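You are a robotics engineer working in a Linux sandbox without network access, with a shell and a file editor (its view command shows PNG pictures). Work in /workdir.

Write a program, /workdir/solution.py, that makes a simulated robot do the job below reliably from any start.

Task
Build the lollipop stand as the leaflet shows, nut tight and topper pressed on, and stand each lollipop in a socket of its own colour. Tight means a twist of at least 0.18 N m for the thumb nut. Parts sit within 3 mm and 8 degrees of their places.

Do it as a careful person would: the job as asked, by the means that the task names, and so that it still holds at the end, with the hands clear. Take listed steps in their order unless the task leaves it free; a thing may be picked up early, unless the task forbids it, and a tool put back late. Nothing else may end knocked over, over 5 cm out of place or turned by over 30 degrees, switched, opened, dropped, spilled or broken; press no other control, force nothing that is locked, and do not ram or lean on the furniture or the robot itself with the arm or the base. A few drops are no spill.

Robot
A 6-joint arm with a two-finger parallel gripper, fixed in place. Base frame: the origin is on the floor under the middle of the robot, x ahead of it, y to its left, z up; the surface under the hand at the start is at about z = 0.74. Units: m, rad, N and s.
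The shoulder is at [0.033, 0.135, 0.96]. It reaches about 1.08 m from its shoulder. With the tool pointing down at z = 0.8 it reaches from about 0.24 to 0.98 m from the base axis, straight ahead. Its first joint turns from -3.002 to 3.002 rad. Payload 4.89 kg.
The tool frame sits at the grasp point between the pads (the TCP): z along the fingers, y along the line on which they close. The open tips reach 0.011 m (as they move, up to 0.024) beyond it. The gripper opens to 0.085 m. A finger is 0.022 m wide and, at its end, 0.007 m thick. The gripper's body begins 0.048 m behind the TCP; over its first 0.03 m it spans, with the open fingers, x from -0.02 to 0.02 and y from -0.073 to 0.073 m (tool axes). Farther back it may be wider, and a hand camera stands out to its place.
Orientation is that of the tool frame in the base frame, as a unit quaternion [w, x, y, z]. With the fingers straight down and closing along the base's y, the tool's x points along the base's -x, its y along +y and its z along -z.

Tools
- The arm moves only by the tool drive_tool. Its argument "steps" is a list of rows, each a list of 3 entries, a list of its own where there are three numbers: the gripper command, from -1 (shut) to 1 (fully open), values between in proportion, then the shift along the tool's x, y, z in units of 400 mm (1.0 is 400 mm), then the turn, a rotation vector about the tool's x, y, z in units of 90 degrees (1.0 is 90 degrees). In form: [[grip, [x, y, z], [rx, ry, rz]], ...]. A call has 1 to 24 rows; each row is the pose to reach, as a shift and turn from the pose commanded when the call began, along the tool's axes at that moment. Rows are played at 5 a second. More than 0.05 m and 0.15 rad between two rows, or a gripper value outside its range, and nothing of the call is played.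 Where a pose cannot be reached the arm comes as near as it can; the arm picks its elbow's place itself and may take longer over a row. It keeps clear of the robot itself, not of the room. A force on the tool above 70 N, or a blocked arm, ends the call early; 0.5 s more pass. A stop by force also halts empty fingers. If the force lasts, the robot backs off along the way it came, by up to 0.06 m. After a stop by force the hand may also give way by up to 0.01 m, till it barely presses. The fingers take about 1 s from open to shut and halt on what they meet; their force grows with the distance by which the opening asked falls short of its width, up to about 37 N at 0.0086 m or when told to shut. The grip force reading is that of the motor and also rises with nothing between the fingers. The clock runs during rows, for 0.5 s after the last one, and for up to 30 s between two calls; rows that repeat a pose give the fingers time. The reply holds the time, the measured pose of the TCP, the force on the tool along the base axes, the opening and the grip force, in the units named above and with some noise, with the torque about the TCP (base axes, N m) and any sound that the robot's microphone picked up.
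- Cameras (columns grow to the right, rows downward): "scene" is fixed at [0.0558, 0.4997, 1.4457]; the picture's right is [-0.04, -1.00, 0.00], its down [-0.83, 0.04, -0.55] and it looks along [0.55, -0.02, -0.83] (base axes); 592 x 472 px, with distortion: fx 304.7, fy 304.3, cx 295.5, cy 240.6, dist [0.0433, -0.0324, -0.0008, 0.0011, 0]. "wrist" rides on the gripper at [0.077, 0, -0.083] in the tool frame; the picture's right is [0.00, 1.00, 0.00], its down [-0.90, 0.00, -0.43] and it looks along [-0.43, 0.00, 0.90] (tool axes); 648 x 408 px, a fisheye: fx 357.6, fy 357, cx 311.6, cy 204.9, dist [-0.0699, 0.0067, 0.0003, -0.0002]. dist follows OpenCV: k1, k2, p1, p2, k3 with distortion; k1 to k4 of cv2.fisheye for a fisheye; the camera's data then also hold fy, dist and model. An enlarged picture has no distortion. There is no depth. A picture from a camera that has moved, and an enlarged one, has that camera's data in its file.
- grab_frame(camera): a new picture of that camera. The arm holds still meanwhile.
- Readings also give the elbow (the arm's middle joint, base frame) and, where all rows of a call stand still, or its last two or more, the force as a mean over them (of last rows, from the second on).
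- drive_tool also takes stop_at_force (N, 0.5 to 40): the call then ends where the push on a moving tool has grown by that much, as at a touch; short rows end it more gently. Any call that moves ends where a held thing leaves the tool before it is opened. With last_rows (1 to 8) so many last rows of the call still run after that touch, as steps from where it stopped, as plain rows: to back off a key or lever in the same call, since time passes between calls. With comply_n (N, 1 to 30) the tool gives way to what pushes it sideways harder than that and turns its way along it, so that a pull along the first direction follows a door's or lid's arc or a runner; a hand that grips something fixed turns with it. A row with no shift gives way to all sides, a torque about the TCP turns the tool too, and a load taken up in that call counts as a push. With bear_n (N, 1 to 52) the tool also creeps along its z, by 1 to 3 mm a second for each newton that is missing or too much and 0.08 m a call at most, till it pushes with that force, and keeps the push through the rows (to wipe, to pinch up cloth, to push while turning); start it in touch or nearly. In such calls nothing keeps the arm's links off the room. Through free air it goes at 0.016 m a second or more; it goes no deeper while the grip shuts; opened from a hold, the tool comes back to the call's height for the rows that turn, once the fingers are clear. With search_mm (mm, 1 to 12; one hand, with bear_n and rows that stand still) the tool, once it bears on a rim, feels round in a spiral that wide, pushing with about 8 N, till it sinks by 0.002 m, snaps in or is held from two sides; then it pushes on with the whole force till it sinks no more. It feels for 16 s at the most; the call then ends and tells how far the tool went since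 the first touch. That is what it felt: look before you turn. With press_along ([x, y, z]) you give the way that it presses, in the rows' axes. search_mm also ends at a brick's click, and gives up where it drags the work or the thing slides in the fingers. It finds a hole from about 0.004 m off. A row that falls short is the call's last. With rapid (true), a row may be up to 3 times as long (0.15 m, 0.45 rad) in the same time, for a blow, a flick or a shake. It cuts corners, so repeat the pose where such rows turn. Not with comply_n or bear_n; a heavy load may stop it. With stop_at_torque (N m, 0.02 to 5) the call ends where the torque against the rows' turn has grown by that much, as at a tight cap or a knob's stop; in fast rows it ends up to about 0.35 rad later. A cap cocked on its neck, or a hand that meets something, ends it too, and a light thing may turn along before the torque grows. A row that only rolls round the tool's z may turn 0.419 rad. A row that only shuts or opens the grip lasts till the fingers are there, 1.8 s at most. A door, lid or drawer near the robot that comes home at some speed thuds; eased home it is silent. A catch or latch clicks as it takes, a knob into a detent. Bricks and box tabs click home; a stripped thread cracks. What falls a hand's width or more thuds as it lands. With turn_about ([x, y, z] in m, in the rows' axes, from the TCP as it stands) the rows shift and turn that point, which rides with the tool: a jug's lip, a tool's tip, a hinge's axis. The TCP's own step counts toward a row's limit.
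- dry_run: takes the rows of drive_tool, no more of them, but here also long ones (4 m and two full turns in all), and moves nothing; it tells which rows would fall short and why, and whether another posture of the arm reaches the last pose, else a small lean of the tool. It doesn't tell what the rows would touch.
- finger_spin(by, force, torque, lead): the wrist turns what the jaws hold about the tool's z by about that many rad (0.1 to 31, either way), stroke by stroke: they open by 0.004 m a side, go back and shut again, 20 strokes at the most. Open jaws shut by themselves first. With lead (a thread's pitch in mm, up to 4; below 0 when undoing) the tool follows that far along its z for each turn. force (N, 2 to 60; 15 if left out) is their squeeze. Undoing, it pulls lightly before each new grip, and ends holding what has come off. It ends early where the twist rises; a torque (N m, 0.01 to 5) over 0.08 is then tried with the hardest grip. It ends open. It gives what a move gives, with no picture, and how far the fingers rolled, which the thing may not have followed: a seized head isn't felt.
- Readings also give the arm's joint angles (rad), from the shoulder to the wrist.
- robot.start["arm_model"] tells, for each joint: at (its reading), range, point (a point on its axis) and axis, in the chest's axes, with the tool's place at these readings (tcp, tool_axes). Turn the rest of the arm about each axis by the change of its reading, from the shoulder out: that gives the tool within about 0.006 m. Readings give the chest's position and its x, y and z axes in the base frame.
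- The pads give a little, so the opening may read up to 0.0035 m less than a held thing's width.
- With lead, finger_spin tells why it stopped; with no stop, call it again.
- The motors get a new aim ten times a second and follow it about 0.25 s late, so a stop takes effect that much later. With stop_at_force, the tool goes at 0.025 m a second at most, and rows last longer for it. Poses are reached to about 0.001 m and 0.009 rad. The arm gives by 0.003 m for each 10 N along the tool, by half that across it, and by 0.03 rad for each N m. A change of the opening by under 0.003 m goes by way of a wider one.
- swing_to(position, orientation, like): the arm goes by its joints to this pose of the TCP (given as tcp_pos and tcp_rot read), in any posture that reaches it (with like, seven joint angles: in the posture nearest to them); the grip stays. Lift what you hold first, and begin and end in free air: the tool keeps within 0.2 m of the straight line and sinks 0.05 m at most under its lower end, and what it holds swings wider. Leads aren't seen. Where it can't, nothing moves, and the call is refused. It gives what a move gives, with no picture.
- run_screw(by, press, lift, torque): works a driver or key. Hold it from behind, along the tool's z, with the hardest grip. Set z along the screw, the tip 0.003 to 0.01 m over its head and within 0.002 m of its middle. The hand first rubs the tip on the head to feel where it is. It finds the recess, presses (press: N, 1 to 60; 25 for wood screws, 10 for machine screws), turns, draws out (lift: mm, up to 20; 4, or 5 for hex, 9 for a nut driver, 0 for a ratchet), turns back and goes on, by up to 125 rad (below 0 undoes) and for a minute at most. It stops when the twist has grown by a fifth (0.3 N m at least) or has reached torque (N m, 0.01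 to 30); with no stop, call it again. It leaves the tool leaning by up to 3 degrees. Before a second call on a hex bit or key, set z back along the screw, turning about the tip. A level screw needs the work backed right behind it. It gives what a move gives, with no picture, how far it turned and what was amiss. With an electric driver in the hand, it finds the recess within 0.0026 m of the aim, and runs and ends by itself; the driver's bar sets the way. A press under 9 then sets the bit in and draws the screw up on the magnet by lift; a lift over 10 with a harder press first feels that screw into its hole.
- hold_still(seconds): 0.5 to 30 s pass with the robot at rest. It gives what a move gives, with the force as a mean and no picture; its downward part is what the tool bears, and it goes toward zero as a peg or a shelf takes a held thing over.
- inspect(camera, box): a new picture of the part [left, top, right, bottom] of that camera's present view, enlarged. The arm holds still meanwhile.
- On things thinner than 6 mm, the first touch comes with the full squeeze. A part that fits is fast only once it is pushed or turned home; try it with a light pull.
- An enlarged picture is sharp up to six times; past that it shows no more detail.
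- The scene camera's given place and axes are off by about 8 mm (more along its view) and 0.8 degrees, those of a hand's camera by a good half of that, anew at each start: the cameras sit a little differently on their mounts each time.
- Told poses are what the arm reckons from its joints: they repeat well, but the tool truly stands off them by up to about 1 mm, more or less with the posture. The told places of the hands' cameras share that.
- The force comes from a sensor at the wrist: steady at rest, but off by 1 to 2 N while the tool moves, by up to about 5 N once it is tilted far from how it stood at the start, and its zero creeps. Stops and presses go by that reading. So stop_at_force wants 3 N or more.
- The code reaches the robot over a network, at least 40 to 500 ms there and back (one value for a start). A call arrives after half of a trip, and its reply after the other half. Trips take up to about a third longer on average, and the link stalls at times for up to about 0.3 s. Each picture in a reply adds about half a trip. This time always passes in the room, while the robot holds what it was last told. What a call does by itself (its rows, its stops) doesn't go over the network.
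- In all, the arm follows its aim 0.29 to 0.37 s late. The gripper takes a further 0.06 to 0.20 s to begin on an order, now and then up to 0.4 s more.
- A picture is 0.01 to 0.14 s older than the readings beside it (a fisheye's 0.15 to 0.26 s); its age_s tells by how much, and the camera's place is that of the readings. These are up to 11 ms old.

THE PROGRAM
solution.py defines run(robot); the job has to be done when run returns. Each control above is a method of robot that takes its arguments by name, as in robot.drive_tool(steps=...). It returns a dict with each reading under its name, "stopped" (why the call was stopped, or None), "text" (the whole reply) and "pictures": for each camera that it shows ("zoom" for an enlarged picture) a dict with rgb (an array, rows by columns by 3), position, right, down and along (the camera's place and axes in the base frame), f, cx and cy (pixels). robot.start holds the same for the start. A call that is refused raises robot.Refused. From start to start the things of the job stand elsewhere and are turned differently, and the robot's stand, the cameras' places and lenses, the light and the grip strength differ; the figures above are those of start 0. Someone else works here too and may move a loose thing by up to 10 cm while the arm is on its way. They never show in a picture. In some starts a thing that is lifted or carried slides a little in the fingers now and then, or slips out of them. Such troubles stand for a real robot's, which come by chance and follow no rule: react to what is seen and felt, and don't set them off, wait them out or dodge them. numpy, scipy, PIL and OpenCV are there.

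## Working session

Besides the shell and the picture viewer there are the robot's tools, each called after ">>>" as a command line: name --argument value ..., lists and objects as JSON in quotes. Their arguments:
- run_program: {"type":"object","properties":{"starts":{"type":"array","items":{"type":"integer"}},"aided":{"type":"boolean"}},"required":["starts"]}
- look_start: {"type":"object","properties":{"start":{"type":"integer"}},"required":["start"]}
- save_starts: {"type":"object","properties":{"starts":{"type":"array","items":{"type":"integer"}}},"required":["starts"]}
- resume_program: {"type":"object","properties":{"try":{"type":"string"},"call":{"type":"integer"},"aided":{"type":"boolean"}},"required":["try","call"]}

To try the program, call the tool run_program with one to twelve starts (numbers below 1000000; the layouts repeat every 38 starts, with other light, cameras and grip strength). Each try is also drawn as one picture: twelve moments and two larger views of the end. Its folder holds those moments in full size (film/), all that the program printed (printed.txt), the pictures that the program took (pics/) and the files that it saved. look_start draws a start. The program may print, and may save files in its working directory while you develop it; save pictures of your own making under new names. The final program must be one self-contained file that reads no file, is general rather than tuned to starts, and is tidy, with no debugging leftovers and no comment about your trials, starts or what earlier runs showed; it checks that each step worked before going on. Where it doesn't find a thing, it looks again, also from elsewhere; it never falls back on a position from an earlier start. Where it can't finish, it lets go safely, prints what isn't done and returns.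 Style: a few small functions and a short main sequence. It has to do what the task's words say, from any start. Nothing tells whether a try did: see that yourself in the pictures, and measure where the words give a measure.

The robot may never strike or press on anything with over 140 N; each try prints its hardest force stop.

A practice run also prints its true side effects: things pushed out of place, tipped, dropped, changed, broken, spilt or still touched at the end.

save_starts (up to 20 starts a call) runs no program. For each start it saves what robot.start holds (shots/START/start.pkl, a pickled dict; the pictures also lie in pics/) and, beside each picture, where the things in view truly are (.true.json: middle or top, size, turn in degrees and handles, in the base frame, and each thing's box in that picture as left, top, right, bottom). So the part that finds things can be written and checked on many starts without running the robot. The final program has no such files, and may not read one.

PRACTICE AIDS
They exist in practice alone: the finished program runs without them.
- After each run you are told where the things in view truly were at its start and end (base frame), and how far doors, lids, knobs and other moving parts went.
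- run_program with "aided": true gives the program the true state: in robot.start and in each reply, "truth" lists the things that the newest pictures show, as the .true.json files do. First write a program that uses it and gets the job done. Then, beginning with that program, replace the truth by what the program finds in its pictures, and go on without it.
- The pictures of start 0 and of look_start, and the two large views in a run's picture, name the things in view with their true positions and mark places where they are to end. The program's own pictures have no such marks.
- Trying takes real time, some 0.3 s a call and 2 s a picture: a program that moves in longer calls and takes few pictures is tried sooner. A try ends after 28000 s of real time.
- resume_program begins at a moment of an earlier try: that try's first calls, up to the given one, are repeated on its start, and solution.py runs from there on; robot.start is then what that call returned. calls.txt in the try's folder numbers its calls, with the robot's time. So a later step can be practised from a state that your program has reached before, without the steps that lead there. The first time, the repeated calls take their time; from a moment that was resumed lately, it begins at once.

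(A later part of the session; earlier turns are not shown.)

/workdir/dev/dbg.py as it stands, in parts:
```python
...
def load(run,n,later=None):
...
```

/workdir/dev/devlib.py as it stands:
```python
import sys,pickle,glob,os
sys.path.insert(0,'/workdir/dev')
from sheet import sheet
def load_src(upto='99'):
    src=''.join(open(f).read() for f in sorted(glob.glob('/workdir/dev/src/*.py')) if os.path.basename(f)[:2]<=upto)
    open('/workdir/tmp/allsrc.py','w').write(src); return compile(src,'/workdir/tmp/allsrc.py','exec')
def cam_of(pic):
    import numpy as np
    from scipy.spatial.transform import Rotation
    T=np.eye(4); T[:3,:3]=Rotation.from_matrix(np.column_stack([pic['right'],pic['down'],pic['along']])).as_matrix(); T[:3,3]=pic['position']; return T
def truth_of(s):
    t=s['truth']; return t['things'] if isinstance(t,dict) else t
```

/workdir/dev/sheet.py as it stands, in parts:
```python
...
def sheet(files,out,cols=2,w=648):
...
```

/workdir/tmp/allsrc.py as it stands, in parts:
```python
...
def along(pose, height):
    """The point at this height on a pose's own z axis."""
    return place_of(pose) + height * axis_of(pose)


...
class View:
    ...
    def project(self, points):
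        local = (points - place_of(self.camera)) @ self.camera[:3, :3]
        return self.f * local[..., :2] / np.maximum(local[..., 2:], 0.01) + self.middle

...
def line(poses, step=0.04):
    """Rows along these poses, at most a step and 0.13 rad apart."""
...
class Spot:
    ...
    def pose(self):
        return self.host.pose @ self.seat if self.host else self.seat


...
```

```bash
cd /workdir; cat dev/src/55_scene.py; cat dev/x_debug.py dev/dbg.py
```

```text
# ---------------------------------------------------------------- what is where

class Scene:
    """The fixtures, the stand with all that is on it, and the loose parts."""

    def __init__(self, views, foot):
        self.rack, self.tray, self.leaflet, self.wall = find_fixtures(views)
        self.foot, self.stand, self.loose, self.doubts = foot, [foot], [], []
        self.bare = bare_places(views)
        self.discover(views)

    def things(self, but=None):
        return [thing for thing in [self.rack, self.tray, self.leaflet, self.wall] + self.stand + self.loose
                if thing is not but]

    def loose_parts(self, kind):
        return [thing for thing in self.loose if thing.kind is kind]

    def missing(self, kind):
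        """How many parts of a kind are in no known place."""
        return kind.count - sum(thing.kind is kind for thing in self.stand + self.loose)

    def relief(self):
        """For crossing the table: it also clears loose parts that have been moved unseen."""
        return Relief(solids_of(self.things(but=self.wall)), TABLE + 0.07)

    def unhidden(self, view, thing):
        """The view without what may stand in front of a thing."""
        others = solids_of(other for other in self.things(but=self.wall) if other is not thing)
        return view.behind(points for points in others if points[:, 2].max() > thing.middle[2]
                           and 0 < view.depth(points.mean(0)) < view.depth(thing.middle))

    def discover(self, views):
        """Look for the parts whose places are not known."""
        counts = {kind: self.missing(kind) for kind in LOOSE}
        views = [view.behind(solids_of(self.stand + [self.leaflet])) for view in views]
        found = [thing for view in views for kind in LOOSE if counts[kind] > 0 for thing in sightings(view, kind)
                 if not any(overlap(thing, other) for other in self.loose)]
        for thing in found:
            thing.score -= 0.12 * self.doubted(thing)
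        for thing in likeliest([thing for thing in found if thing.score > 0.3], counts):
            again = refit(thing, views, 0.006)
            self.loose.append(again if again.score > 0.5 else thing)

    def observe(self, view):
        """Bring the loose parts up to date with a view."""
        for thing in list(self.loose):
            if view.shows(thing.middle) and (clear := self.unhidden(view, thing)).shows(thing.middle):
                seen = refit(thing, [clear], 0.006) if view.depth(thing.middle) < 0.3 else None
                if seen and seen.score > 0.7:
                    thing.pose = seen.pose
                elif is_gone(thing, clear):
                    self.loose.remove(thing)
        self.discover([view])

    def confirm(self, thing, view):
        """Make sure of a thing from close by: it may have been moved, or lie otherwise than it seemed."""
        clear = self.unhidden(view, thing)
        seen = refit(thing, [clear], 0.008)
        for other in sightings(clear, thing.kind):
            if other.score > seen.score + 0.06 and overlap(other, thing):
                seen = other
        if seen.score > max(0.72 - 0.06 * self.doubted(thing), 0.5):
            thing.pose = seen.pose
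        else:
            self.loose.remove(thing)
            self.doubts.append(thing)
        self.observe(view)
        if thing not in self.loose:
            raise Trouble(f"the {thing.kind.name} is not where it was")

    def doubted(self, thing):
        return sum(doubt.kind is thing.kind and overlap(thing, doubt) for doubt in self.doubts)

    def shape_among(self, things, pose):
        """The shape of these things in a pose's frame, with all else that may hide them."""
        return [Piece(piece.colour if thing in things else None, apply(inv(pose), piece.points))
                for thing in dict.fromkeys(things + self.stand + self.loose) for piece in thing.pieces]

    def fit_stand(self, views, guess, reach):
        """Move the stand as a whole to where the views show it, if they do."""
        shape = [Piece(None if thing.kind.is_lollipop else piece.colour, apply(inv(self.foot.pose), piece.points))
                 for thing in self.stand for piece in thing.pieces]
        pose, score = fit(shape, guess, views, (0.005, 0.005, 0.0005, 1e-6, 1e-6, 0.05), reach)
        if score > 0.5:
            change = pose @ inv(self.foot.pose)
            for thing in self.stand:
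                thing.pose = change @ thing.pose
        return score > 0.5

    def find_stand(self, views):
        """Find the stand, wherever it has been pushed, and how its tiers are turned."""
        tiers = [thing for thing in self.stand if thing.kind.sockets]
        if not self.fit_stand(views, self.foot.pose, 0.005):
            shifts = 0.008 * np.array(list(product(range(-15, 16), range(-15, 16), [0])))
            yaws = np.radians(np.arange(-90, 90, 8) if tiers else [0])
            guesses = np.concatenate([shifted(pose, shifts) for pose in spun(self.foot.pose, yaws)])
            shape = self.shape_among(tiers or [self.foot], self.foot.pose)
            match = sum(colour_match(view, guesses, shape) for view in views)
            if not self.fit_stand(views, guesses[match.argmax()], 0.015):
                raise Trouble("the stand is not in sight")
        for tier in tiers:
            self.fit_part(tier, views, 0.008)
        if not tiers:
            self.foot.pose = find_post(self.foot.pose, views).pose

    def fit_part(self, thing, views, reach):
        """Refine the pose of a part of the stand, or of the rack, if the views show it."""
        play = (0.002, 0.002, 0.001, 0.003, 0.003, 0.06)
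        pose, score = fit(self.shape_among([thing], thing.pose), thing.pose, views, play, reach)
        if score > 0.45:
            thing.pose = pose
        return score > 0.45

    def fit_host(self, host, view):
        """Refine the pose of what a part is to go on or in."""
        if host is self.foot and self.fit_stand([view], host.pose, 0.005):
            self.fit_part(host, [view], 0.003)
        elif host is self.foot or not self.fit_part(host, [view], 0.005):
            raise Trouble(f"the {host.kind.name} is not where it was")

    def shows_at(self, views, kind, pose):
        """Whether the views show a part of this kind with this pose."""
        if kind.is_lollipop:
            return any(colour_match(view, pose, kind.shape[:1]) > 0.35 for view in views)
        thing = Thing(kind, pose)
        return fit(self.shape_among([thing], pose), pose, views, (0.001,) * 3 + (0.01, 0.01, 0.05), 0.004)[1] > 0.5

    def halts(self, kind, relief):
        """Free spots where a part may be left for a while: upright, in the rack or on the table, or lying."""
        free = self.bare[(relief.rise(self.bare[:, None], max(0.07, kind.radius + 0.02)) < 0.001)
                         & (apart(self.bare, self.foot.middle) > 0.2 + kind.radius)]
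        places = []
        for place in free[np.argsort(abs(apart(free, SHOULDER) - 0.55) + 0.3 * apart(free, self.foot.middle))]:
            if len(places) < 3 and all(apart(place, other) > 0.1 for other in places):
                places.append(place)
        spots = [Spot(frame(place)) for place in places] if not kind.is_lollipop else [
            Spot(frame(mouth - SOCKET_DEPTH * UP), self.rack, SOCKET_DEPTH) for _, mouth in RACK.sockets
            if relief.rise(apply(self.rack.pose, mouth), 0.016) < 0.002]
        for place, (tilt, height), yaw in product(places, kind.rests, (-1.5, 0, 1.5)):
            if on_its_side(tilt):
                axes = turn((bearing(place - SHOULDER) + yaw) * UP) @ turn([0, tilt, 0])
                spots.append(Spot(frame(place + height * UP + 0.02 * axes[:, 2] * [1, 1, 0], axes)
                                  @ frame(-kind.middle * UP)))
        return spots


def is_gone(thing, view):
    """Whether the view shows bare table or board where a thing should be."""
    ring = thing.middle + 0.75 * thing.kind.radius * heading(np.arange(12) * np.pi / 6)
    own, table, wood = (colour_at(view, colour, ring).mean() for colour in (thing.kind.colour, "table", "wood"))
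    return own < 0.25 and table + wood > 0.6


def roughly_find_foot(arm):
    """Where the foot is: from the fixed camera, or else from a sweep with the hand's."""
    picture = arm.robot.start["pictures"]["scene"]
    for angle in np.array([0, 0.5, -0.5, 1, -1, 1.5, -1.5, 0]) + bearing(place_of(arm.pose)):
        for spot in round_patches(View(picture, white_balance([picture])), FOOT, TABLE + FOOT.middle):
            return spot
        arm.travel(lookout(0.6 * heading(angle) + TABLE * UP, 1.24), ALOFT)
        picture = arm.snap()[0]
    raise Trouble("the foot is not in sight")


def survey(arm):
    """Look the table over with shut fingers, and measure the camera's own pose on the way."""
    arm.gap = 0
    foot = roughly_find_foot(arm)
    for turned in (0, 0.15, -0.15):
        try:
            shots = []
            for pose in foot_poses(foot) + survey_poses(foot, turned):
                arm.travel(pose, ALOFT)
                shots.append(arm.snap())
            arm.fix, arm.balance = np.eye(4), white_balance([shot[0] for shot in shots])
            views, tips = [View(shot[0], arm.balance) for shot in shots], [apply(shot[1], SHUT_TIPS)[0] for shot in shots]
            foot = next((place_of(disc) for disc in map(find_foot, views[::-1]) if disc is not None), foot)
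            arm.fix, disc = calibrate(views[:5], tips, find_fingertips(views, views[0].project(tips[0])))
            views = [arm.view(*shot) for shot in shots]
            return Scene(views, find_post(disc, views[:5]))
        except Trouble as trouble:
            failure = trouble
    raise failure


# ================================================================ development only
import pickle as _pickle, time as _time, os as _os, traceback as _tb
_log = open("log.txt", "w", buffering=1)
_state = dict(n=0, calls=0, clock=0, arm=None, scene=None, im=None, view=None)
np.set_printoptions(precision=1, suppress=True, linewidth=200)


def _say(*a):
    print(f"[{_state['calls']:4d} {_state['clock']:6.1f}]", *a, file=_log)


def _wrap(owner, name):
    def deco(new):
        old = owner[name] if isinstance(owner, dict) else getattr(owner, name)
        def both(*a, **k):
            return new(old, *a, **k)
        if isinstance(owner, dict):
            owner[name] = both
        else:
            setattr(owner, name, both)
    return deco


def _mm(v):
    return np.asarray(v) * 1000


def _lean(hold):
    a = -axis_of(hold)
    return np.degrees([np.arctan2(a[0], a[2]), np.arcsin(a[1])])


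@_wrap(Arm, "call")
def _(old, self, control, **k):
    _state["arm"] = self
    _state["calls"] += 1
    r = old(self, control, **k)
    _state["clock"] = r.get("clock", _state["clock"])
    _state["truth"] = r.get("truth")
    if _state["calls"] == 1:
        _say(list(r))
    heard = [l for l in r.get("text", "").split("\n") if "heard" in l]
    if r.get("stopped") or heard or control == "finger_spin":
        _say("   ", control, "STOP" if r.get("stopped") else "", (r.get("stopped") or "").split(": the force on the tool changed")[0], heard or "", "F", r.get("contact_force"), "z", r.get("tcp_pos")[2], "w", r.get("width"))
    return r


@_wrap(Arm, "snap")
def _(old, self, *a):
    shot = old(self, *a)
    _state["n"] += 1
    _os.makedirs("shots", exist_ok=True)
    scene = _state["scene"]
    pack = lambda things: [(t.kind.name, t.pose.copy()) for t in things]
    pic = dict(shot[0], rgb=cv2.imencode(".png", shot[0]["rgb"])[1])
    _pickle.dump(dict(pic=pic, tool=shot[1], width=shot[2], fix=self.fix, balance=self.balance, truth=_state["truth"],
                      held=pack([self.held] if self.held else []), calls=_state["calls"],
                      scene=scene and dict(fixtures=pack(scene.things()[:4]), stand=pack(scene.stand), loose=pack(scene.loose), bare=scene.bare)),
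                 open(f"shots/{_state['n']:03d}.pkl", "wb"))
    return shot


@_wrap(Scene, "__init__")
def _(old, self, *a):
    old(self, *a)
    _state["scene"] = self
    _say("scene: foot", _mm(place_of(self.foot.pose)), "yaw", np.degrees(bearing(self.foot.pose[:3, 0])).round(1), round(self.foot.score, 2),
         "fixtures", [round(t.score, 2) for t in self.things()[:3]], "loose", len(self.loose),
         [(t.kind.name, round(t.score, 2)) for t in self.loose if t.score < 0.75], "fix", _mm(place_of(_state["arm"].fix)), np.degrees(rotvec_of(_state["arm"].fix[:3, :3])))


@_wrap(Scene, "confirm")
def _(old, self, thing, view):
    before, known = thing.pose, list(self.loose)
    seen = refit(thing, [self.unhidden(view, thing)], 0.008)
    _say(f"  #{_state['n']} confirm", thing.kind.name, f"s {seen.score:.2f} moved", _mm(seen.middle - thing.middle), f"tilt {np.degrees(tilt_of(seen.pose)):.0f}")
    old(self, thing, view)
    if np.linalg.norm(seen.middle - thing.middle) > 0.003 or abs(tilt_of(seen.pose) - tilt_of(thing.pose)) > 0.2:
        _say("  ?? RESEEN", thing.kind.name, _mm(thing.middle - seen.middle), f"tilt {np.degrees(tilt_of(thing.pose)):.0f}")


@_wrap(Scene, "observe")
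def _(old, self, view):
    known = list(self.loose)
    old(self, view)
    gone, new = [t for t in known if t not in self.loose], [t for t in self.loose if t not in known]
    if gone or new:
        _say(f"  #{_state['n']} observe: gone", [(t.kind.name, _mm(t.middle).round()) for t in gone], "new", [(t.kind.name, _mm(t.middle).round(), round(t.score, 2)) for t in new])


@_wrap(Scene, "fit_host")
def _(old, self, host, view):
    before, _state["fits"] = host.pose, []
    try:
        old(self, host, view)
    finally:
        _say(f"       host {host.kind.name}", _mm(place_of(host.pose) - place_of(before)), "turn", np.degrees(rotvec_of(host.pose[:3, :3] @ before[:3, :3].T)), "s", _state["fits"])


@_wrap(globals(), "fit")
def _(old, *a):
    r = old(*a)
    _state.setdefault("fits", []).append(round(float(r[1]), 2))
    return r


@_wrap(globals(), "measure_hold")
def _(old, arm):
    before, _state["fits"] = arm.held, []
    try:
        return old(arm)
    finally:
        h, k = arm.held, arm.held.kind
        _say(f"  #{_state['n']} hold s", _state["fits"], "grip", _mm(along(h.pose, k.grip)), "lean", _lean(h.pose), "tip moved", _mm(place_of(h.pose) - place_of(before.pose)), f"w {arm.width * 1000:.1f}")
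        if np.linalg.norm(place_of(h.pose) - place_of(before.pose)) > 0.004:
            _say("  ?? HOLD CHANGED", k.name, _mm(place_of(h.pose) - place_of(before.pose)), f"#{_state['n']}")


@_wrap(globals(), "grasp")
def _(old, arm, scene, thing, grip):
    _say("   grasp", f"cost {grip.cost:.1f} gap {grip.gap * 1000:.0f} lean", _lean(inv(grip.tool) @ thing.pose).round(), f"tool tilt {180 - np.degrees(tilt_of(grip.tool)):.0f}")
    return old(arm, scene, thing, grip)


@_wrap(globals(), "pick")
def _(old, arm, scene, thing, goals):
    _say("PICK", thing.kind.name, _mm(thing.middle).round(), f"tilt {np.degrees(tilt_of(thing.pose)):.0f}", "goals", len(goals))
    return old(arm, scene, thing, goals)


@_wrap(globals(), "lower")
def _(old, arm, spot, tool):
    r = old(arm, spot, tool)
    _say("   lower on" if r else "  ?? MISSED", spot.host.kind.name if spot.host else "table", f"short {(arm.pose[2, 3] - tool[2, 3]) * 1000:.1f} raised {((tool @ arm.held.pose)[2, 3] - spot.pose[2, 3]) * 1000:.1f}", "side", _mm(place_of(arm.pose) - place_of(tool))[:2], arm.held.kind.name)
    return r


@_wrap(Scene, "shows_at")
def _(old, self, views, kind, pose):
    _state["fits"] = []
    r = old(self, views, kind, pose)
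    _say(f"  #{_state['n']} shows_at", kind.name, r, _state["fits"] or [round(float(colour_match(view, pose, kind.shape[:1])), 2) for view in views])
    return r


@_wrap(Scene, "find_stand")
def _(old, self, views):
    _state["fits"], before = [], [(t, t.pose) for t in self.stand if t.kind.keyed]
    try:
        old(self, views)
    finally:
        _say(f"  #{_state['n']} find_stand", _state["fits"][:4], [(_mm(place_of(t.pose) - place_of(p)), np.degrees(rotvec_of(t.pose[:3, :3] @ p[:3, :3].T))[2].round(1).item()) for t, p in before])


@_wrap(globals(), "tighten")
def _(old, arm, scene):
    old(arm, scene)
    _say("   nut at", _mm(place_of(scene.stand[-1].pose) - place_of(scene.foot.pose)), _state["fits"][-2:])


@_wrap(globals(), "move_part")
def _(old, arm, scene, thing, goals):
    r = old(arm, scene, thing, goals)
    _say(f"  #{_state['n']} left", thing.kind.name, "at goal" if r else "at halt")
    return r


def _trouble(self, *a):
    Exception.__init__(self, *a)
    _say("!! TROUBLE", *a)


Trouble.__init__ = _trouble


@_wrap(globals(), "run")
def _(old, robot):
    t = _time.time()
    try:
        old(robot)
    except Exception:
        _say(_tb.format_exc())
        print("CRASH")
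    _say(f"END real {_time.time() - t:.0f}s cpu {_time.process_time():.0f}s pictures {_state['n']}")
from devlib import *
exec(load_src('60'))
np.set_printoptions(precision=1,suppress=True,linewidth=200)
KINDS={k.name:k for k in LOOSE+[FOOT,RACK,TRAY,LEAFLET,WALL]}
def un(l): return [Thing(KINDS[n],p) for n,p in l]
class FakeArm(Arm):
    def __init__(s,d):
        s.pose=s.aim=d['tool']; s.width=d['width']; s.fix=d['fix']; s.balance=d['balance']; s.held=(un(d['held']) or [None])[0]
def load(run,n,later=None):
    d=pickle.load(open(glob.glob(f'/workdir/runs/{run}*/shots/{n:03d}.pkl')[0],'rb'))
    d['pic']['rgb']=cv2.imdecode(d['pic']['rgb'],1)
    e=d if later is None else pickle.load(open(glob.glob(f'/workdir/runs/{run}*/shots/{later:03d}.pkl')[0],'rb'))
    if later: d.update(fix=e['fix'],balance=e['balance'])
    arm=FakeArm(d); sc=None
    if e['scene']:
        sc=Scene.__new__(Scene); sc.rack,sc.tray,sc.leaflet,sc.wall=un(e['scene']['fixtures']); sc.stand=un(e['scene']['stand']); sc.foot=sc.stand[0]; sc.loose=un(e['scene']['loose']); sc.bare=e['scene']['bare']; sc.doubts=[]
    if arm.balance is None: arm.balance=white_balance([d['pic']])
    return arm,sc,arm.view(d['pic'],d['tool'],d['width'])
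def draw(v,things,reach=0.002,im=None):
    if im is None:
        im=np.clip(v.rgb*(110/v.level),0,255).astype('u1')[:,:,::-1].copy()
        cv2.drawContours(im,cv2.findContours(v.blind,cv2.RETR_LIST,cv2.CHAIN_APPROX_NONE)[0],-1,(255,255,0),1)
    for t in things:
        if t.kind is WALL: continue
        e=match_edges(v,t.pose,t.kind.shape,reach); p=v.project(apply(t.pose,e.points)); m=abs(misses(e,t.pose))
        for q,c,x in zip(p,e.clear,m): cv2.circle(im,tuple((q*8).round().astype(int)),8,(0,255,0) if c and x<1.2 else (0,255,255) if c else (0,0,255),-1,cv2.LINE_AA,3)
    return im
def show(run,ns,cols=3,w=648,later=None):
    ims=[]
    for n in ns:
        arm,sc,v=load(run,n,later); th=(sc.things() if sc else [])+([Thing(arm.held.kind,arm.pose@arm.held.pose)] if arm.held else [])
        im=draw(v,th); cv2.putText(im,str(n),(5,25),0,.8,(0,0,255),2); ims.append(im)
    sheet(ims,'/workdir/tmp/a.png',cols,w)
if __name__=='__main__':
    ns=list(map(int,sys.argv[2:])); show(sys.argv[1],ns,3,648 if len(ns)<=3 else 540)
```

```bash
cd /workdir; cat dev/src/60_job.py
```

```text
# ---------------------------------------------------------------- picking up and putting down

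NUDGES = 0.0012 * np.array([(0, 0), (0, 0), (1, 0), (-1, 0), (0, 1), (0, -1), (2, 0), (-2, 0)])


def backed_off(tool, rise=0.0):
    return shifted(tool, rise * UP - BACK_OFF * axis_of(tool))


def close_to(a, b):
    return np.linalg.norm(place_of(a) - place_of(b)) < 0.02 and np.linalg.norm(rotvec_of(a[:3, :3].T @ b[:3, :3])) < 0.3


def approach(arm, scene, tool):
    if close_to(tool, arm.pose):
        arm.slide(tool)
    else:
        arm.travel(tool, scene.relief())


def measure_hold(arm):
    """See how the held part sits between the fingers. Returns the view without that part."""
    kind = arm.held.kind
    view = arm.look(NEAR if kind.is_lollipop else WIDE)
    seen = fit_held(Thing(kind, arm.pose @ arm.held.pose), arm.pose, view)
    if seen.score < 0.5:
        raise Trouble(f"the {kind.name} is not seen in the hand")
    arm.held = Thing(kind, inv(arm.pose) @ seen.pose, seen.score)
    return view.behind(solids_of([seen]))


def grasp(arm, scene, thing, grip):
    """Feel the way down to a grip, shut the fingers and lift."""
    kind, nearly = thing.kind, shifted(grip.tool, -0.008 * axis_of(grip.tool))
    rows = line([arm.aim, backed_off(grip.tool), nearly], 0.005) + line([nearly, grip.tool], 0.002)
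    if arm.drive(rows, stop_at_force=5):
        if np.linalg.norm(place_of(arm.pose) - place_of(grip.tool)) > 0.004:
            raise Trouble(f"something is in the way of the fingers at the {kind.name}")
        arm.slide(shifted(arm.pose, 0.001 * UP))
    arm.set_gap(0)
    scene.loose.remove(thing)
    if not -0.005 < arm.width - kind.width < 0.003:
        arm.set_gap(grip.gap)
        raise Trouble(f"the fingers did not close on the {kind.name}")
    arm.held = Thing(kind, inv(arm.pose) @ thing.pose)
    if kind.reversible and axis_of(arm.held.pose)[0] > 0.35:
        arm.held = arm.held.reversed
    arm.slide(within_reach(shifted(arm.aim, 0.07 * UP)))


def pick(arm, scene, thing, goals):
    """Take a thing up, after a close look at it. Returns the spots that it may go to."""
    for looks in range(4):
        grip, spots = plan_pick(scene, thing, goals, arm.pose)
        if grip.cost == np.inf:
            raise Trouble(f"there is no way to grip the {thing.kind.name}")
        arm.gap, above = grip.gap, within_reach(backed_off(grip.tool, 0.045))
        settled = looks == 3 or looks > 0 and close_to(above, arm.pose)
        approach(arm, scene, above)
        if settled:
            break
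        scene.confirm(thing, arm.look())
    grasp(arm, scene, thing, grip)
    measure_hold(arm)
    return spots


def standoff(arm, scene, spot, tool):
    """A pose near a spot from which the camera sees both the held part and where it is to go."""
    if spot.host is not scene.foot:
        return shifted(tool, (spot.depth + 0.02) * UP)
    aside = unit(-tool[:3, 0] * [1, 1, 0]) * (0.015 if arm.held.kind.keyed else arm.held.kind.radius + 0.015)
    return within_reach(made_safe(shifted(tool, (spot.depth + 0.02) * UP + aside), scene.relief(), arm.points))


def lower(arm, spot, tool):
    """Feel the way down to a tool pose, slowly where the part may meet an edge. Returns whether the
    part is so far on its way that it can only end on its seat."""
    kind, edges = arm.held.kind, np.array([spot.depth, spot.depth + POST_TOP - STUD_TOP, 0])
    heights = [spot.depth + 0.005]
    while heights[-1] > -0.001:
        heights.append(max(heights[-1] - (0.0015 if abs(edges - heights[-1]).min() < 0.008 else 0.005), -0.001))
    rows = [shifted(tool, height * UP) for height in heights]
    arm.slide(shifted(tool, (arm.aim[2, 3] - tool[2, 3]) * UP), rows[0])
    arm.sounds = ""
    arm.drive(rows, stop_at_force=4 if kind.is_lollipop else 8)
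    enough = max(0.004, spot.depth / 2 if kind.is_lollipop else edges[1] - 0.012)
    return arm.pose[2, 3] - tool[2, 3] < enough or "snap" in arm.sounds


def press_home(arm):
    """Press the topper down until it is heard to snap on."""
    for force in (18, 28):
        if not arm.drive(line([arm.aim, shifted(arm.aim, -0.015 * UP)], 0.001), stop_at_force=force):
            raise Trouble("the topper met no seat")
        if "snap" in arm.sounds:
            return


def let_go(arm, gap):
    """Open the fingers and back away; a part that could roll off first comes to rest between them."""
    held, arm.held = arm.held, None
    if tilt_of(arm.pose @ held.pose) > 0.5:
        arm.set_gap(min(gap, held.kind.width + 0.006))
        arm.call("hold_still", seconds=2)
    arm.set_gap(gap)
    arm.slide(backed_off(arm.aim), within_reach(backed_off(arm.aim, 0.04)))


def put(arm, scene, spots):
    """Carry the held part to the best of these spots and leave it there. Returns that spot."""
    kind, seen, nudges = arm.held.kind, None, list(NUDGES)
    for _ in range(2 * len(NUDGES)):
        grip, spot = plan_put(scene, kind, arm.held.pose, spots, arm.pose)
        if grip.cost == np.inf or not nudges:
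            break
        near = standoff(arm, scene, spot, grip.tool)
        if spot is seen and close_to(near, arm.pose):
            nudge = unit(grip.tool[:3, :2].T * [1, 1, 0]).T @ nudges.pop(0)
            if lower(arm, spot, shifted(grip.tool, nudge)):
                if kind is TOPPER and spot.host:
                    press_home(arm)
                let_go(arm, grip.gap)
                return spot
            arm.slide(shifted(arm.aim, (near[2, 3] - arm.aim[2, 3]) * UP))
            spot.onward += 0 if spot.host else HALT_COST
        approach(arm, scene, near)
        view, seen = measure_hold(arm), spot
        if spot.host:
            scene.fit_host(spot.host, view)
    raise Trouble(f"the {kind.name} does not go into its place")


def move_part(arm, scene, thing, goals):
    """Pick a thing up, put it on a goal or a halt, and see that it stays. Returns whether it was a goal."""
    kind, spot = thing.kind, put(arm, scene, pick(arm, scene, thing, goals))
    view, thing = arm.look(), Thing(kind, spot.pose)
    if spot not in goals:
        scene.loose.append(thing)
        scene.confirm(thing, view)
    elif scene.shows_at([view], kind, spot.pose):
        scene.stand.append(thing)
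    else:
        raise Trouble(f"the {kind.name} did not stay where it was put")
    return spot in goals


def withdraw(arm, scene):
    """Get the hand away from whatever it was at, and set down on the bare table what it holds."""
    arm.slide(within_reach(shifted(arm.aim, 0.05 * UP) if arm.held else backed_off(arm.aim, 0.03)))
    if arm.held:
        kind = arm.held.kind
        halts = [spot for spot in scene.halts(kind, Relief(solids_of(scene.things()))) if not spot.host]
        if not halts:
            raise Trouble(f"there is no room to set the {kind.name} down")
        grip = plan_put(scene, kind, arm.held.pose, halts, arm.pose)[0]
        place = place_of(halts[0].pose) * [1, 1, 0] + (TABLE + tip_reach(kind.width) + 0.002) * UP
        tool = grip.tool if grip.cost < np.inf else tool_pose(place, -UP, np.float64(0))
        arm.travel(shifted(tool, 0.09 * UP), ALOFT)
        arm.drive(line([arm.aim, tool], 0.002), stop_at_force=4)
        scene.loose.append(Thing(kind, arm.pose @ arm.held.pose))
        let_go(arm, kind.width + 0.018)


def review(arm, scene):
    """Look at the stand from all sides and bring the scene up to date. Returns the views."""
    views, arm.gap = [], 0
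    for pose in foot_poses(place_of(scene.foot.pose)):
        arm.travel(pose, ALOFT)
        views.append(arm.look())
    scene.find_stand(views)
    scene.stand = [thing for thing in scene.stand
                   if not thing.kind.is_lollipop or scene.shows_at(views, thing.kind, thing.pose)]
    for view in views:
        scene.observe(view)
    return views


# ---------------------------------------------------------------- the job

TRIES = 10


def seek(arm, scene, kind):
    """The loose parts of a kind. If none is known, look for one all over the table."""
    foot = place_of(scene.foot.pose)
    for pose in survey_poses(foot, 0.1) + survey_poses(foot, -0.5) + survey_poses(foot, 0.5):
        if not scene.loose_parts(kind):
            arm.gap = 0
            arm.travel(pose, ALOFT)
            scene.observe(arm.look())
    if not scene.loose_parts(kind):
        raise Trouble(f"the {kind.name} is not in sight")
    return scene.loose_parts(kind)


def route_cost(arm, scene, thing, goals, without=()):
    scene = copy(scene)
    scene.loose = [other for other in scene.loose if other not in without]
    return plan_pick(scene, thing, goals, arm.pose)[0].cost


def next_move(arm, scene, kind, goals):
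    """The thing to move next and its goals: a part of this kind, or else a neighbour that blocks it."""
    things = seek(arm, scene, kind)
    costs = [route_cost(arm, scene, thing, goals) for thing in things]
    if min(costs) < np.inf:
        return things[np.argmin(costs)], goals
    for thing in things:
        near = sorted((other for other in scene.loose if other is not thing and apart(other.middle, thing.middle) < 0.15),
                      key=lambda other: apart(other.middle, thing.middle))
        for blockers in [[other] for other in near] + [near]:
            if route_cost(arm, scene, thing, goals, blockers) < np.inf:
                for other in blockers:
                    if route_cost(arm, scene, other, []) < np.inf:
                        return other, []
    scene.doubts.append(things[0])
    scene.loose.remove(things[0])
    raise Trouble(f"there is no way to grip the {kind.name}")


def bring(arm, scene, kind, goals):
    """Take a part of this kind to one of the goals, through halts and troubles as they come."""
    failure = None
    for _ in range(TRIES):
        try:
            if failure:
                withdraw(arm, scene)
                views = review(arm, scene)
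                for goal in goals:
                    if scene.missing(kind) and scene.shows_at(views, kind, goal.pose):
                        scene.stand.append(Thing(kind, goal.pose))
                        return
            failure = None
            if move_part(arm, scene, *next_move(arm, scene, kind, goals)):
                return
        except Trouble as trouble:
            failure = trouble
    raise Trouble(failure or f"the {kind.name} was set down too often")


def clear_foot(arm, scene):
    """Move away what could not be gripped any more once the stand has grown."""
    stand = [Thing(kind, shifted(scene.foot.pose, height * UP)) for kind, height in STACK.items()]
    stand += [Thing(kind, spot.pose) for kind, spots in free_sockets([], stand).items() for spot in spots]
    obstacles = solids_of(stand + [scene.rack, scene.leaflet])
    for _ in range(TRIES):
        trapped = [thing for thing in scene.loose if apart(thing.middle, scene.foot.middle) < 0.17 and not thing.kind.keyed
                   and pick_options(thing, obstacles).cost.min() > 5 and route_cost(arm, scene, thing, []) < np.inf]
        if not trapped:
            return
        try:
            move_part(arm, scene, trapped[0], [])
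        except Trouble:
            withdraw(arm, scene)
            review(arm, scene)


def spin_nut(arm, scene, nut):
    """Spin the nut down until the wrist feels the twist that makes it tight. Returns whether it did."""
    tool = tool_pose(nut.middle + 0.015 * UP, -UP, np.float64(0))
    arm.gap, stopped = NUT.width + 0.016, None
    arm.travel(shifted(tool, 0.04 * UP), scene.relief())
    arm.drive(line([arm.aim, tool], 0.003), stop_at_force=5)
    for _ in range(5):
        if not stopped:
            stopped = arm.call("finger_spin", by=31, force=15, torque=0.25, lead=1.0)["stopped"]
    arm.aim = arm.pose
    arm.slide(shifted(arm.aim, 0.06 * UP))
    return "torque" in (stopped or "")


def tighten(arm, scene):
    """Make the nut tight, and see that it has come all the way down."""
    nut = scene.stand[-1]
    for _ in range(3):
        tight = spin_nut(arm, scene, nut)
        views = review(arm, scene)
        guesses = [shifted(scene.foot.pose, height * UP) for height in (NUT_TIGHT, STACK[NUT])]
        nut.pose = best_fit(NUT.shape, guesses, views, (0.0005, 0.0005, 0.003, 1e-6, 1e-6, 1e-6), 0.004)[0]
        if tight and nut.pose[2, 3] - guesses[0][2, 3] < 0.0025:
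            return
    raise Trouble("the thumb nut does not get tight")


def build_stand(arm, scene):
    for kind, height in STACK.items():
        if kind is LARGE_TIER:
            clear_foot(arm, scene)
        bring(arm, scene, kind, [Spot(frame(height * UP), scene.foot, STUD_TOP - height)])
        if kind is NUT:
            tighten(arm, scene)


def free_sockets(stand, tiers):
    """For each kind of lollipop, the empty sockets of its colour on these tiers."""
    free = {}
    for tier in tiers:
        for colour, mouth in tier.kind.sockets:
            spot = Spot(frame(mouth - SOCKET_DEPTH * UP), tier, SOCKET_DEPTH)
            if all(apart(place_of(spot.pose), thing.middle) > 0.02 for thing in stand):
                free.setdefault(LOLLIPOPS[colour], []).append(spot)
    return free


def fill_tier(arm, scene, tier):
    """Stand lollipops in a tier, the easiest first."""
    given_up = set()
    while free := {kind: goals for kind, goals in free_sockets(scene.stand, [tier]).items() if kind not in given_up}:
        kind = min(free, key=lambda kind: min([route_cost(arm, scene, thing, free[kind])
                                               for thing in scene.loose_parts(kind)], default=np.inf))
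        try:
            bring(arm, scene, kind, free[kind])
        except Trouble:
            given_up.add(kind)
            withdraw(arm, scene)


def stand_lollipops(arm, scene):
    """Fill the lower tier, then the upper one, and see that every socket has its lollipop."""
    tiers = [thing for thing in scene.stand if thing.kind.sockets]
    for _ in range(2):
        for tier in tiers:
            fill_tier(arm, scene, tier)
        review(arm, scene)
        if not free_sockets(scene.stand, tiers):
            return
    raise Trouble("there is an empty socket for the " + ", ".join(kind.name for kind in free_sockets(scene.stand, tiers)))


def give_up(arm, scene, trouble):
    """Let go safely and say what is not done."""
    placed = [thing.kind for thing in scene.stand] if scene else []
    print(f"Not done: {trouble}. Still to place:", ", ".join(kind.name for kind in LOOSE if placed.count(kind) < kind.count))
    try:
        withdraw(arm, scene)
    except Trouble as another:
        print(f"The hand is not clear: {another}")


def run(robot):
    arm, scene = Arm(robot), None
    try:
        scene = survey(arm)
        build_stand(arm, scene)
        stand_lollipops(arm, scene)
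    except Trouble as trouble:
        give_up(arm, scene, trouble)
```

```bash
cd /workdir; cat dev/lg.sh; cat dev/t_hold.py; grep -nE '!!|\?\?|END|heard' runs/015_start35/log.txt | cut -c1-220 | head -90
```

```text
#!/bin/bash
# lg.sh RUN 'from pattern' [n]
sed -n "/$2/,\$p" /workdir/runs/$1/log.txt | sed -e 's/drive_tool STOP stopped in row \([0-9]*\): the force on the tool changed.*got/STOP row \1/' -e 's/ lollipop/-l/g' -e 's/array//g' -e 's/  */ /g' -e 's/\[ /[/g' -e 's/\.[0-9]\] /] /' | cut -c1-170 | head -${3:-60}
from dbg import *
run=sys.argv[1]; ims=[]
for n in map(int,sys.argv[2:]):
    arm,sc,v=load(run,n)
    if arm.held:
        k=arm.held.kind; b=arm.held.pose
        try: arm.look=lambda box:v; measure_hold(arm)
        except Trouble as t: print(t)
        h=arm.held; print(n,k.name,round(h.score,2),'moved',1000*(h.pose[:3,3]-b[:3,3]),'grip',1000*along(h.pose,k.grip),'turn',np.degrees(rotvec_of(h.pose[:3,:3]@b[:3,:3].T)))
        th=[Thing(k,arm.pose@h.pose)]
    else:
        th=[]
        for t in sc.loose:
            if v.shows(t.middle) and v.depth(t.middle)<0.25:
                s=refit(t,[sc.unhidden(v,t)],0.008); print(n,t.kind.name,round(s.score,2),1000*(s.middle-t.middle),np.degrees(tilt_of(s.pose)).round(1)); th.append(s)
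    im=draw(v,th); cv2.putText(im,str(n),(5,25),0,.8,(0,0,255),2); ims.append(im)
sheet(ims,'/workdir/tmp/a.png',3,540)
69:[ 147  516.5]     drive_tool   ['heard: snap'] F [0.5, -0.4, 3.3] z 0.9883 w 0.0473
78:[ 158  539.7]   ?? HOLD CHANGED yellow lollipop [ 12.9   0.1 -21. ] #47
79:[ 158  539.7] !! TROUBLE the yellow lollipop does not go into its place
99:[ 206  654.7]   ?? MISSED large tier short 15.9 raised 0.0 side [ 0.1 -0.3] green lollipop
130:[ 260  769.1]   ?? MISSED large tier short 17.3 raised 0.0 side [ 0.1 -0.7] green lollipop
149:[ 294  834.4]   ?? HOLD CHANGED red lollipop [  9.7   0.3 -15.1] #82
151:[ 294  834.4] !! TROUBLE the red lollipop does not go into its place
160:[ 316  891.3]   ?? RESEEN red lollipop [ -7.2   0.4 -15.1] tilt 82
200:[ 385 1042.0]   ?? HOLD CHANGED purple lollipop [ 3.8 -1.  -3.2] #106
203:[ 387 1046.5]   ?? MISSED small tier short 19.3 raised 0.0 side [0.4 0.5] purple lollipop
205:[ 390 1049.2]   ?? HOLD CHANGED purple lollipop [ 5.8  0.2 -4.1] #107
208:[ 393 1057.1]     drive_tool   ['heard: thud, thud'] F [-1.7, 0.6, 0.4] z 0.9653 w 0.0451
209:[ 394 1058.8]     drive_tool   ['heard: thud, thud, thud'] F [-1.9, 0.7, -0.4] z 1.0247 w 0.0451
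211:[ 395 1058.8] !! TROUBLE the purple lollipop did not stay where it was put
228:[ 420 1116.8]   ?? HOLD CHANGED purple lollipop [-7.8 -5.2 -8.5] #117
237:[ 437 1149.8]   ?? HOLD CHANGED purple lollipop [-0.5 -7.8 -2.2] #121
240:[ 439 1154.6]   ?? MISSED small tier short 16.7 raised 0.0 side [-1.  -0.8] purple lollipop
246:[ 489 1243.2] !! TROUBLE the purple lollipop is not in sight
257:[ 543 1346.2] !! TROUBLE the purple lollipop is not in sight
268:[ 597 1449.2] !! TROUBLE the purple lollipop is not in sight
279:[ 651 1552.1] !! TROUBLE the purple lollipop is not in sight
290:[ 705 1655.2] !! TROUBLE the purple lollipop is not in sight
301:[ 759 1758.8] !! TROUBLE the purple lollipop is not in sight
312:[ 813 1862.1] !! TROUBLE the purple lollipop is not in sight
323:[ 867 1965.6] !! TROUBLE the purple lollipop is not in sight
334:[ 921 2069.2] !! TROUBLE the purple lollipop is not in sight
345:[ 975 2172.3] !! TROUBLE the purple lollipop is not in sight
346:[ 975 2172.3] !! TROUBLE the purple lollipop is not in sight
347:[ 976 2174.3] !! TROUBLE there is no way to grip the orange lollipop
359:[ 990 2205.8] !! TROUBLE there is no way to grip the orange lollipop
371:[1004 2236.2] !! TROUBLE there is no way to grip the orange lollipop
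383:[1018 2266.8] !! TROUBLE there is no way to grip the orange lollipop
395:[1032 2297.2] !! TROUBLE there is no way to grip the orange lollipop
407:[1046 2327.5] !! TROUBLE there is no way to grip the orange lollipop
418:[1100 2429.8] !! TROUBLE the orange lollipop is not in sight
429:[1154 2532.9] !! TROUBLE the orange lollipop is not in sight
440:[1208 2637.0] !! TROUBLE the orange lollipop is not in sight
451:[1262 2740.8] !! TROUBLE the orange lollipop is not in sight
452:[1262 2740.8] !! TROUBLE the orange lollipop is not in sight
462:[1316 2844.7] !! TROUBLE the purple lollipop is not in sight
473:[1370 2948.4] !! TROUBLE the purple lollipop is not in sight
484:[1424 3052.8] !! TROUBLE the purple lollipop is not in sight
495:[1478 3156.9] !! TROUBLE the purple lollipop is not in sight
506:[1532 3261.0] !! TROUBLE the purple lollipop is not in sight
517:[1586 3365.2] !! TROUBLE the purple lollipop is not in sight
528:[1640 3469.7] !! TROUBLE the purple lollipop is not in sight
539:[1694 3573.9] !! TROUBLE the purple lollipop is not in sight
550:[1748 3678.4] !! TROUBLE the purple lollipop is not in sight
561:[1802 3782.9] !! TROUBLE the purple lollipop is not in sight
562:[1802 3782.9] !! TROUBLE the purple lollipop is not in sight
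563:[1845 3860.8] !! TROUBLE the orange lollipop is not in sight
574:[1899 3964.9] !! TROUBLE the orange lollipop is not in sight
585:[1953 4068.5] !! TROUBLE the orange lollipop is not in sight
596:[2007 4172.8] !! TROUBLE the orange lollipop is not in sight
607:[2061 4276.8] !! TROUBLE the orange lollipop is not in sight
618:[2115 4380.7] !! TROUBLE the orange lollipop is not in sight
629:[2169 4484.6] !! TROUBLE the orange lollipop is not in sight
640:[2223 4588.3] !! TROUBLE the orange lollipop is not in sight
651:[2277 4691.9] !! TROUBLE the orange lollipop is not in sight
662:[2331 4796.0] !! TROUBLE the orange lollipop is not in sight
663:[2331 4796.0] !! TROUBLE the orange lollipop is not in sight
673:[2343 4821.3] !! TROUBLE there is an empty socket for the purple lollipop, orange lollipop
674:[2344 4824.3] END real 5794s cpu 233s pictures 1032
```

```bash
cd /workdir/dev; python3 dbg.py 015_start5 111 112 126 140 141 142
```

```text
(no output)
```

View /workdir/tmp/a.png

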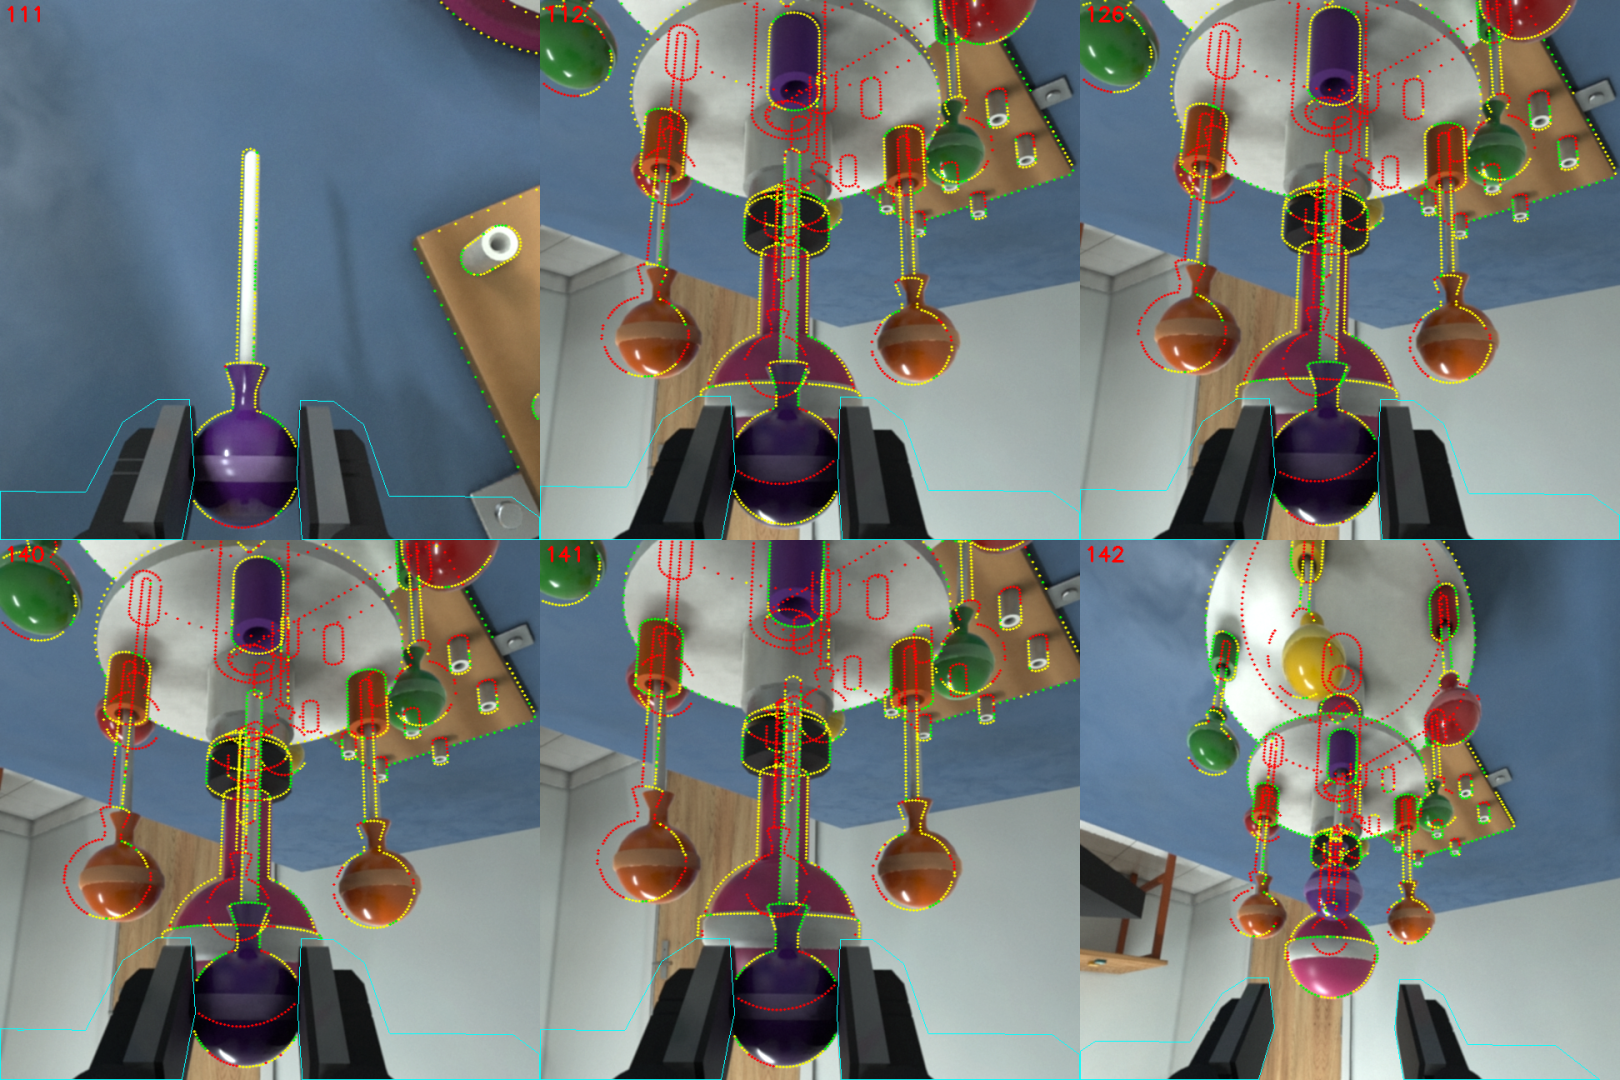

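```bash
cd /workdir/dev; cat > t_raw.py <<'EOF'
from dbg import *
ims=[]
for a in sys.argv[1:]:
    run,n=a.split(':'); arm,sc,v=load(run,int(n))
    im=np.clip(v.rgb*(110/v.level),0,255).astype('u1')[:,:,::-1].copy()
    if arm.held:
        p=arm.pose@arm.held.pose
        for h in (0,0.058,0.081): 
            q=v.project(along(p,h)); cv2.line(im,(int(q[0])+22,int(q[1])),(int(q[0])+40,int(q[1])),(0,0,255),1)
        print(a,arm.held.kind.name,'lean',np.degrees(np.arctan2(-arm.held.pose[0,2],-arm.held.pose[2,2])).round())
    im=im[:,124:524].copy(); cv2.putText(im,a[4:],(5,25),0,.7,(0,0,255),2); ims.append(im)
sheet(ims,'/workdir/tmp/a.png',5,400)
EOF
python3 t_raw.py 015_start35:47 015_start35:82 015_start35:106 015_start35:117 015_start35:121 015_start1:131 015_start1:155 015_start0:94 015_start2:52 015_start5:112
```

```text
015_start35:47 yellow lollipop lean 50.0
015_start35:82 red lollipop lean 50.0
015_start35:106 purple lollipop lean 30.0
015_start35:117 purple lollipop lean 89.0
015_start35:121 purple lollipop lean 50.0
015_start1:131 purple lollipop lean 50.0
015_start1:155 purple lollipop lean 52.0
015_start0:94 yellow lollipop lean 30.0
015_start2:52 green lollipop lean 52.0
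015_start5:112 purple lollipop lean 50.0
```

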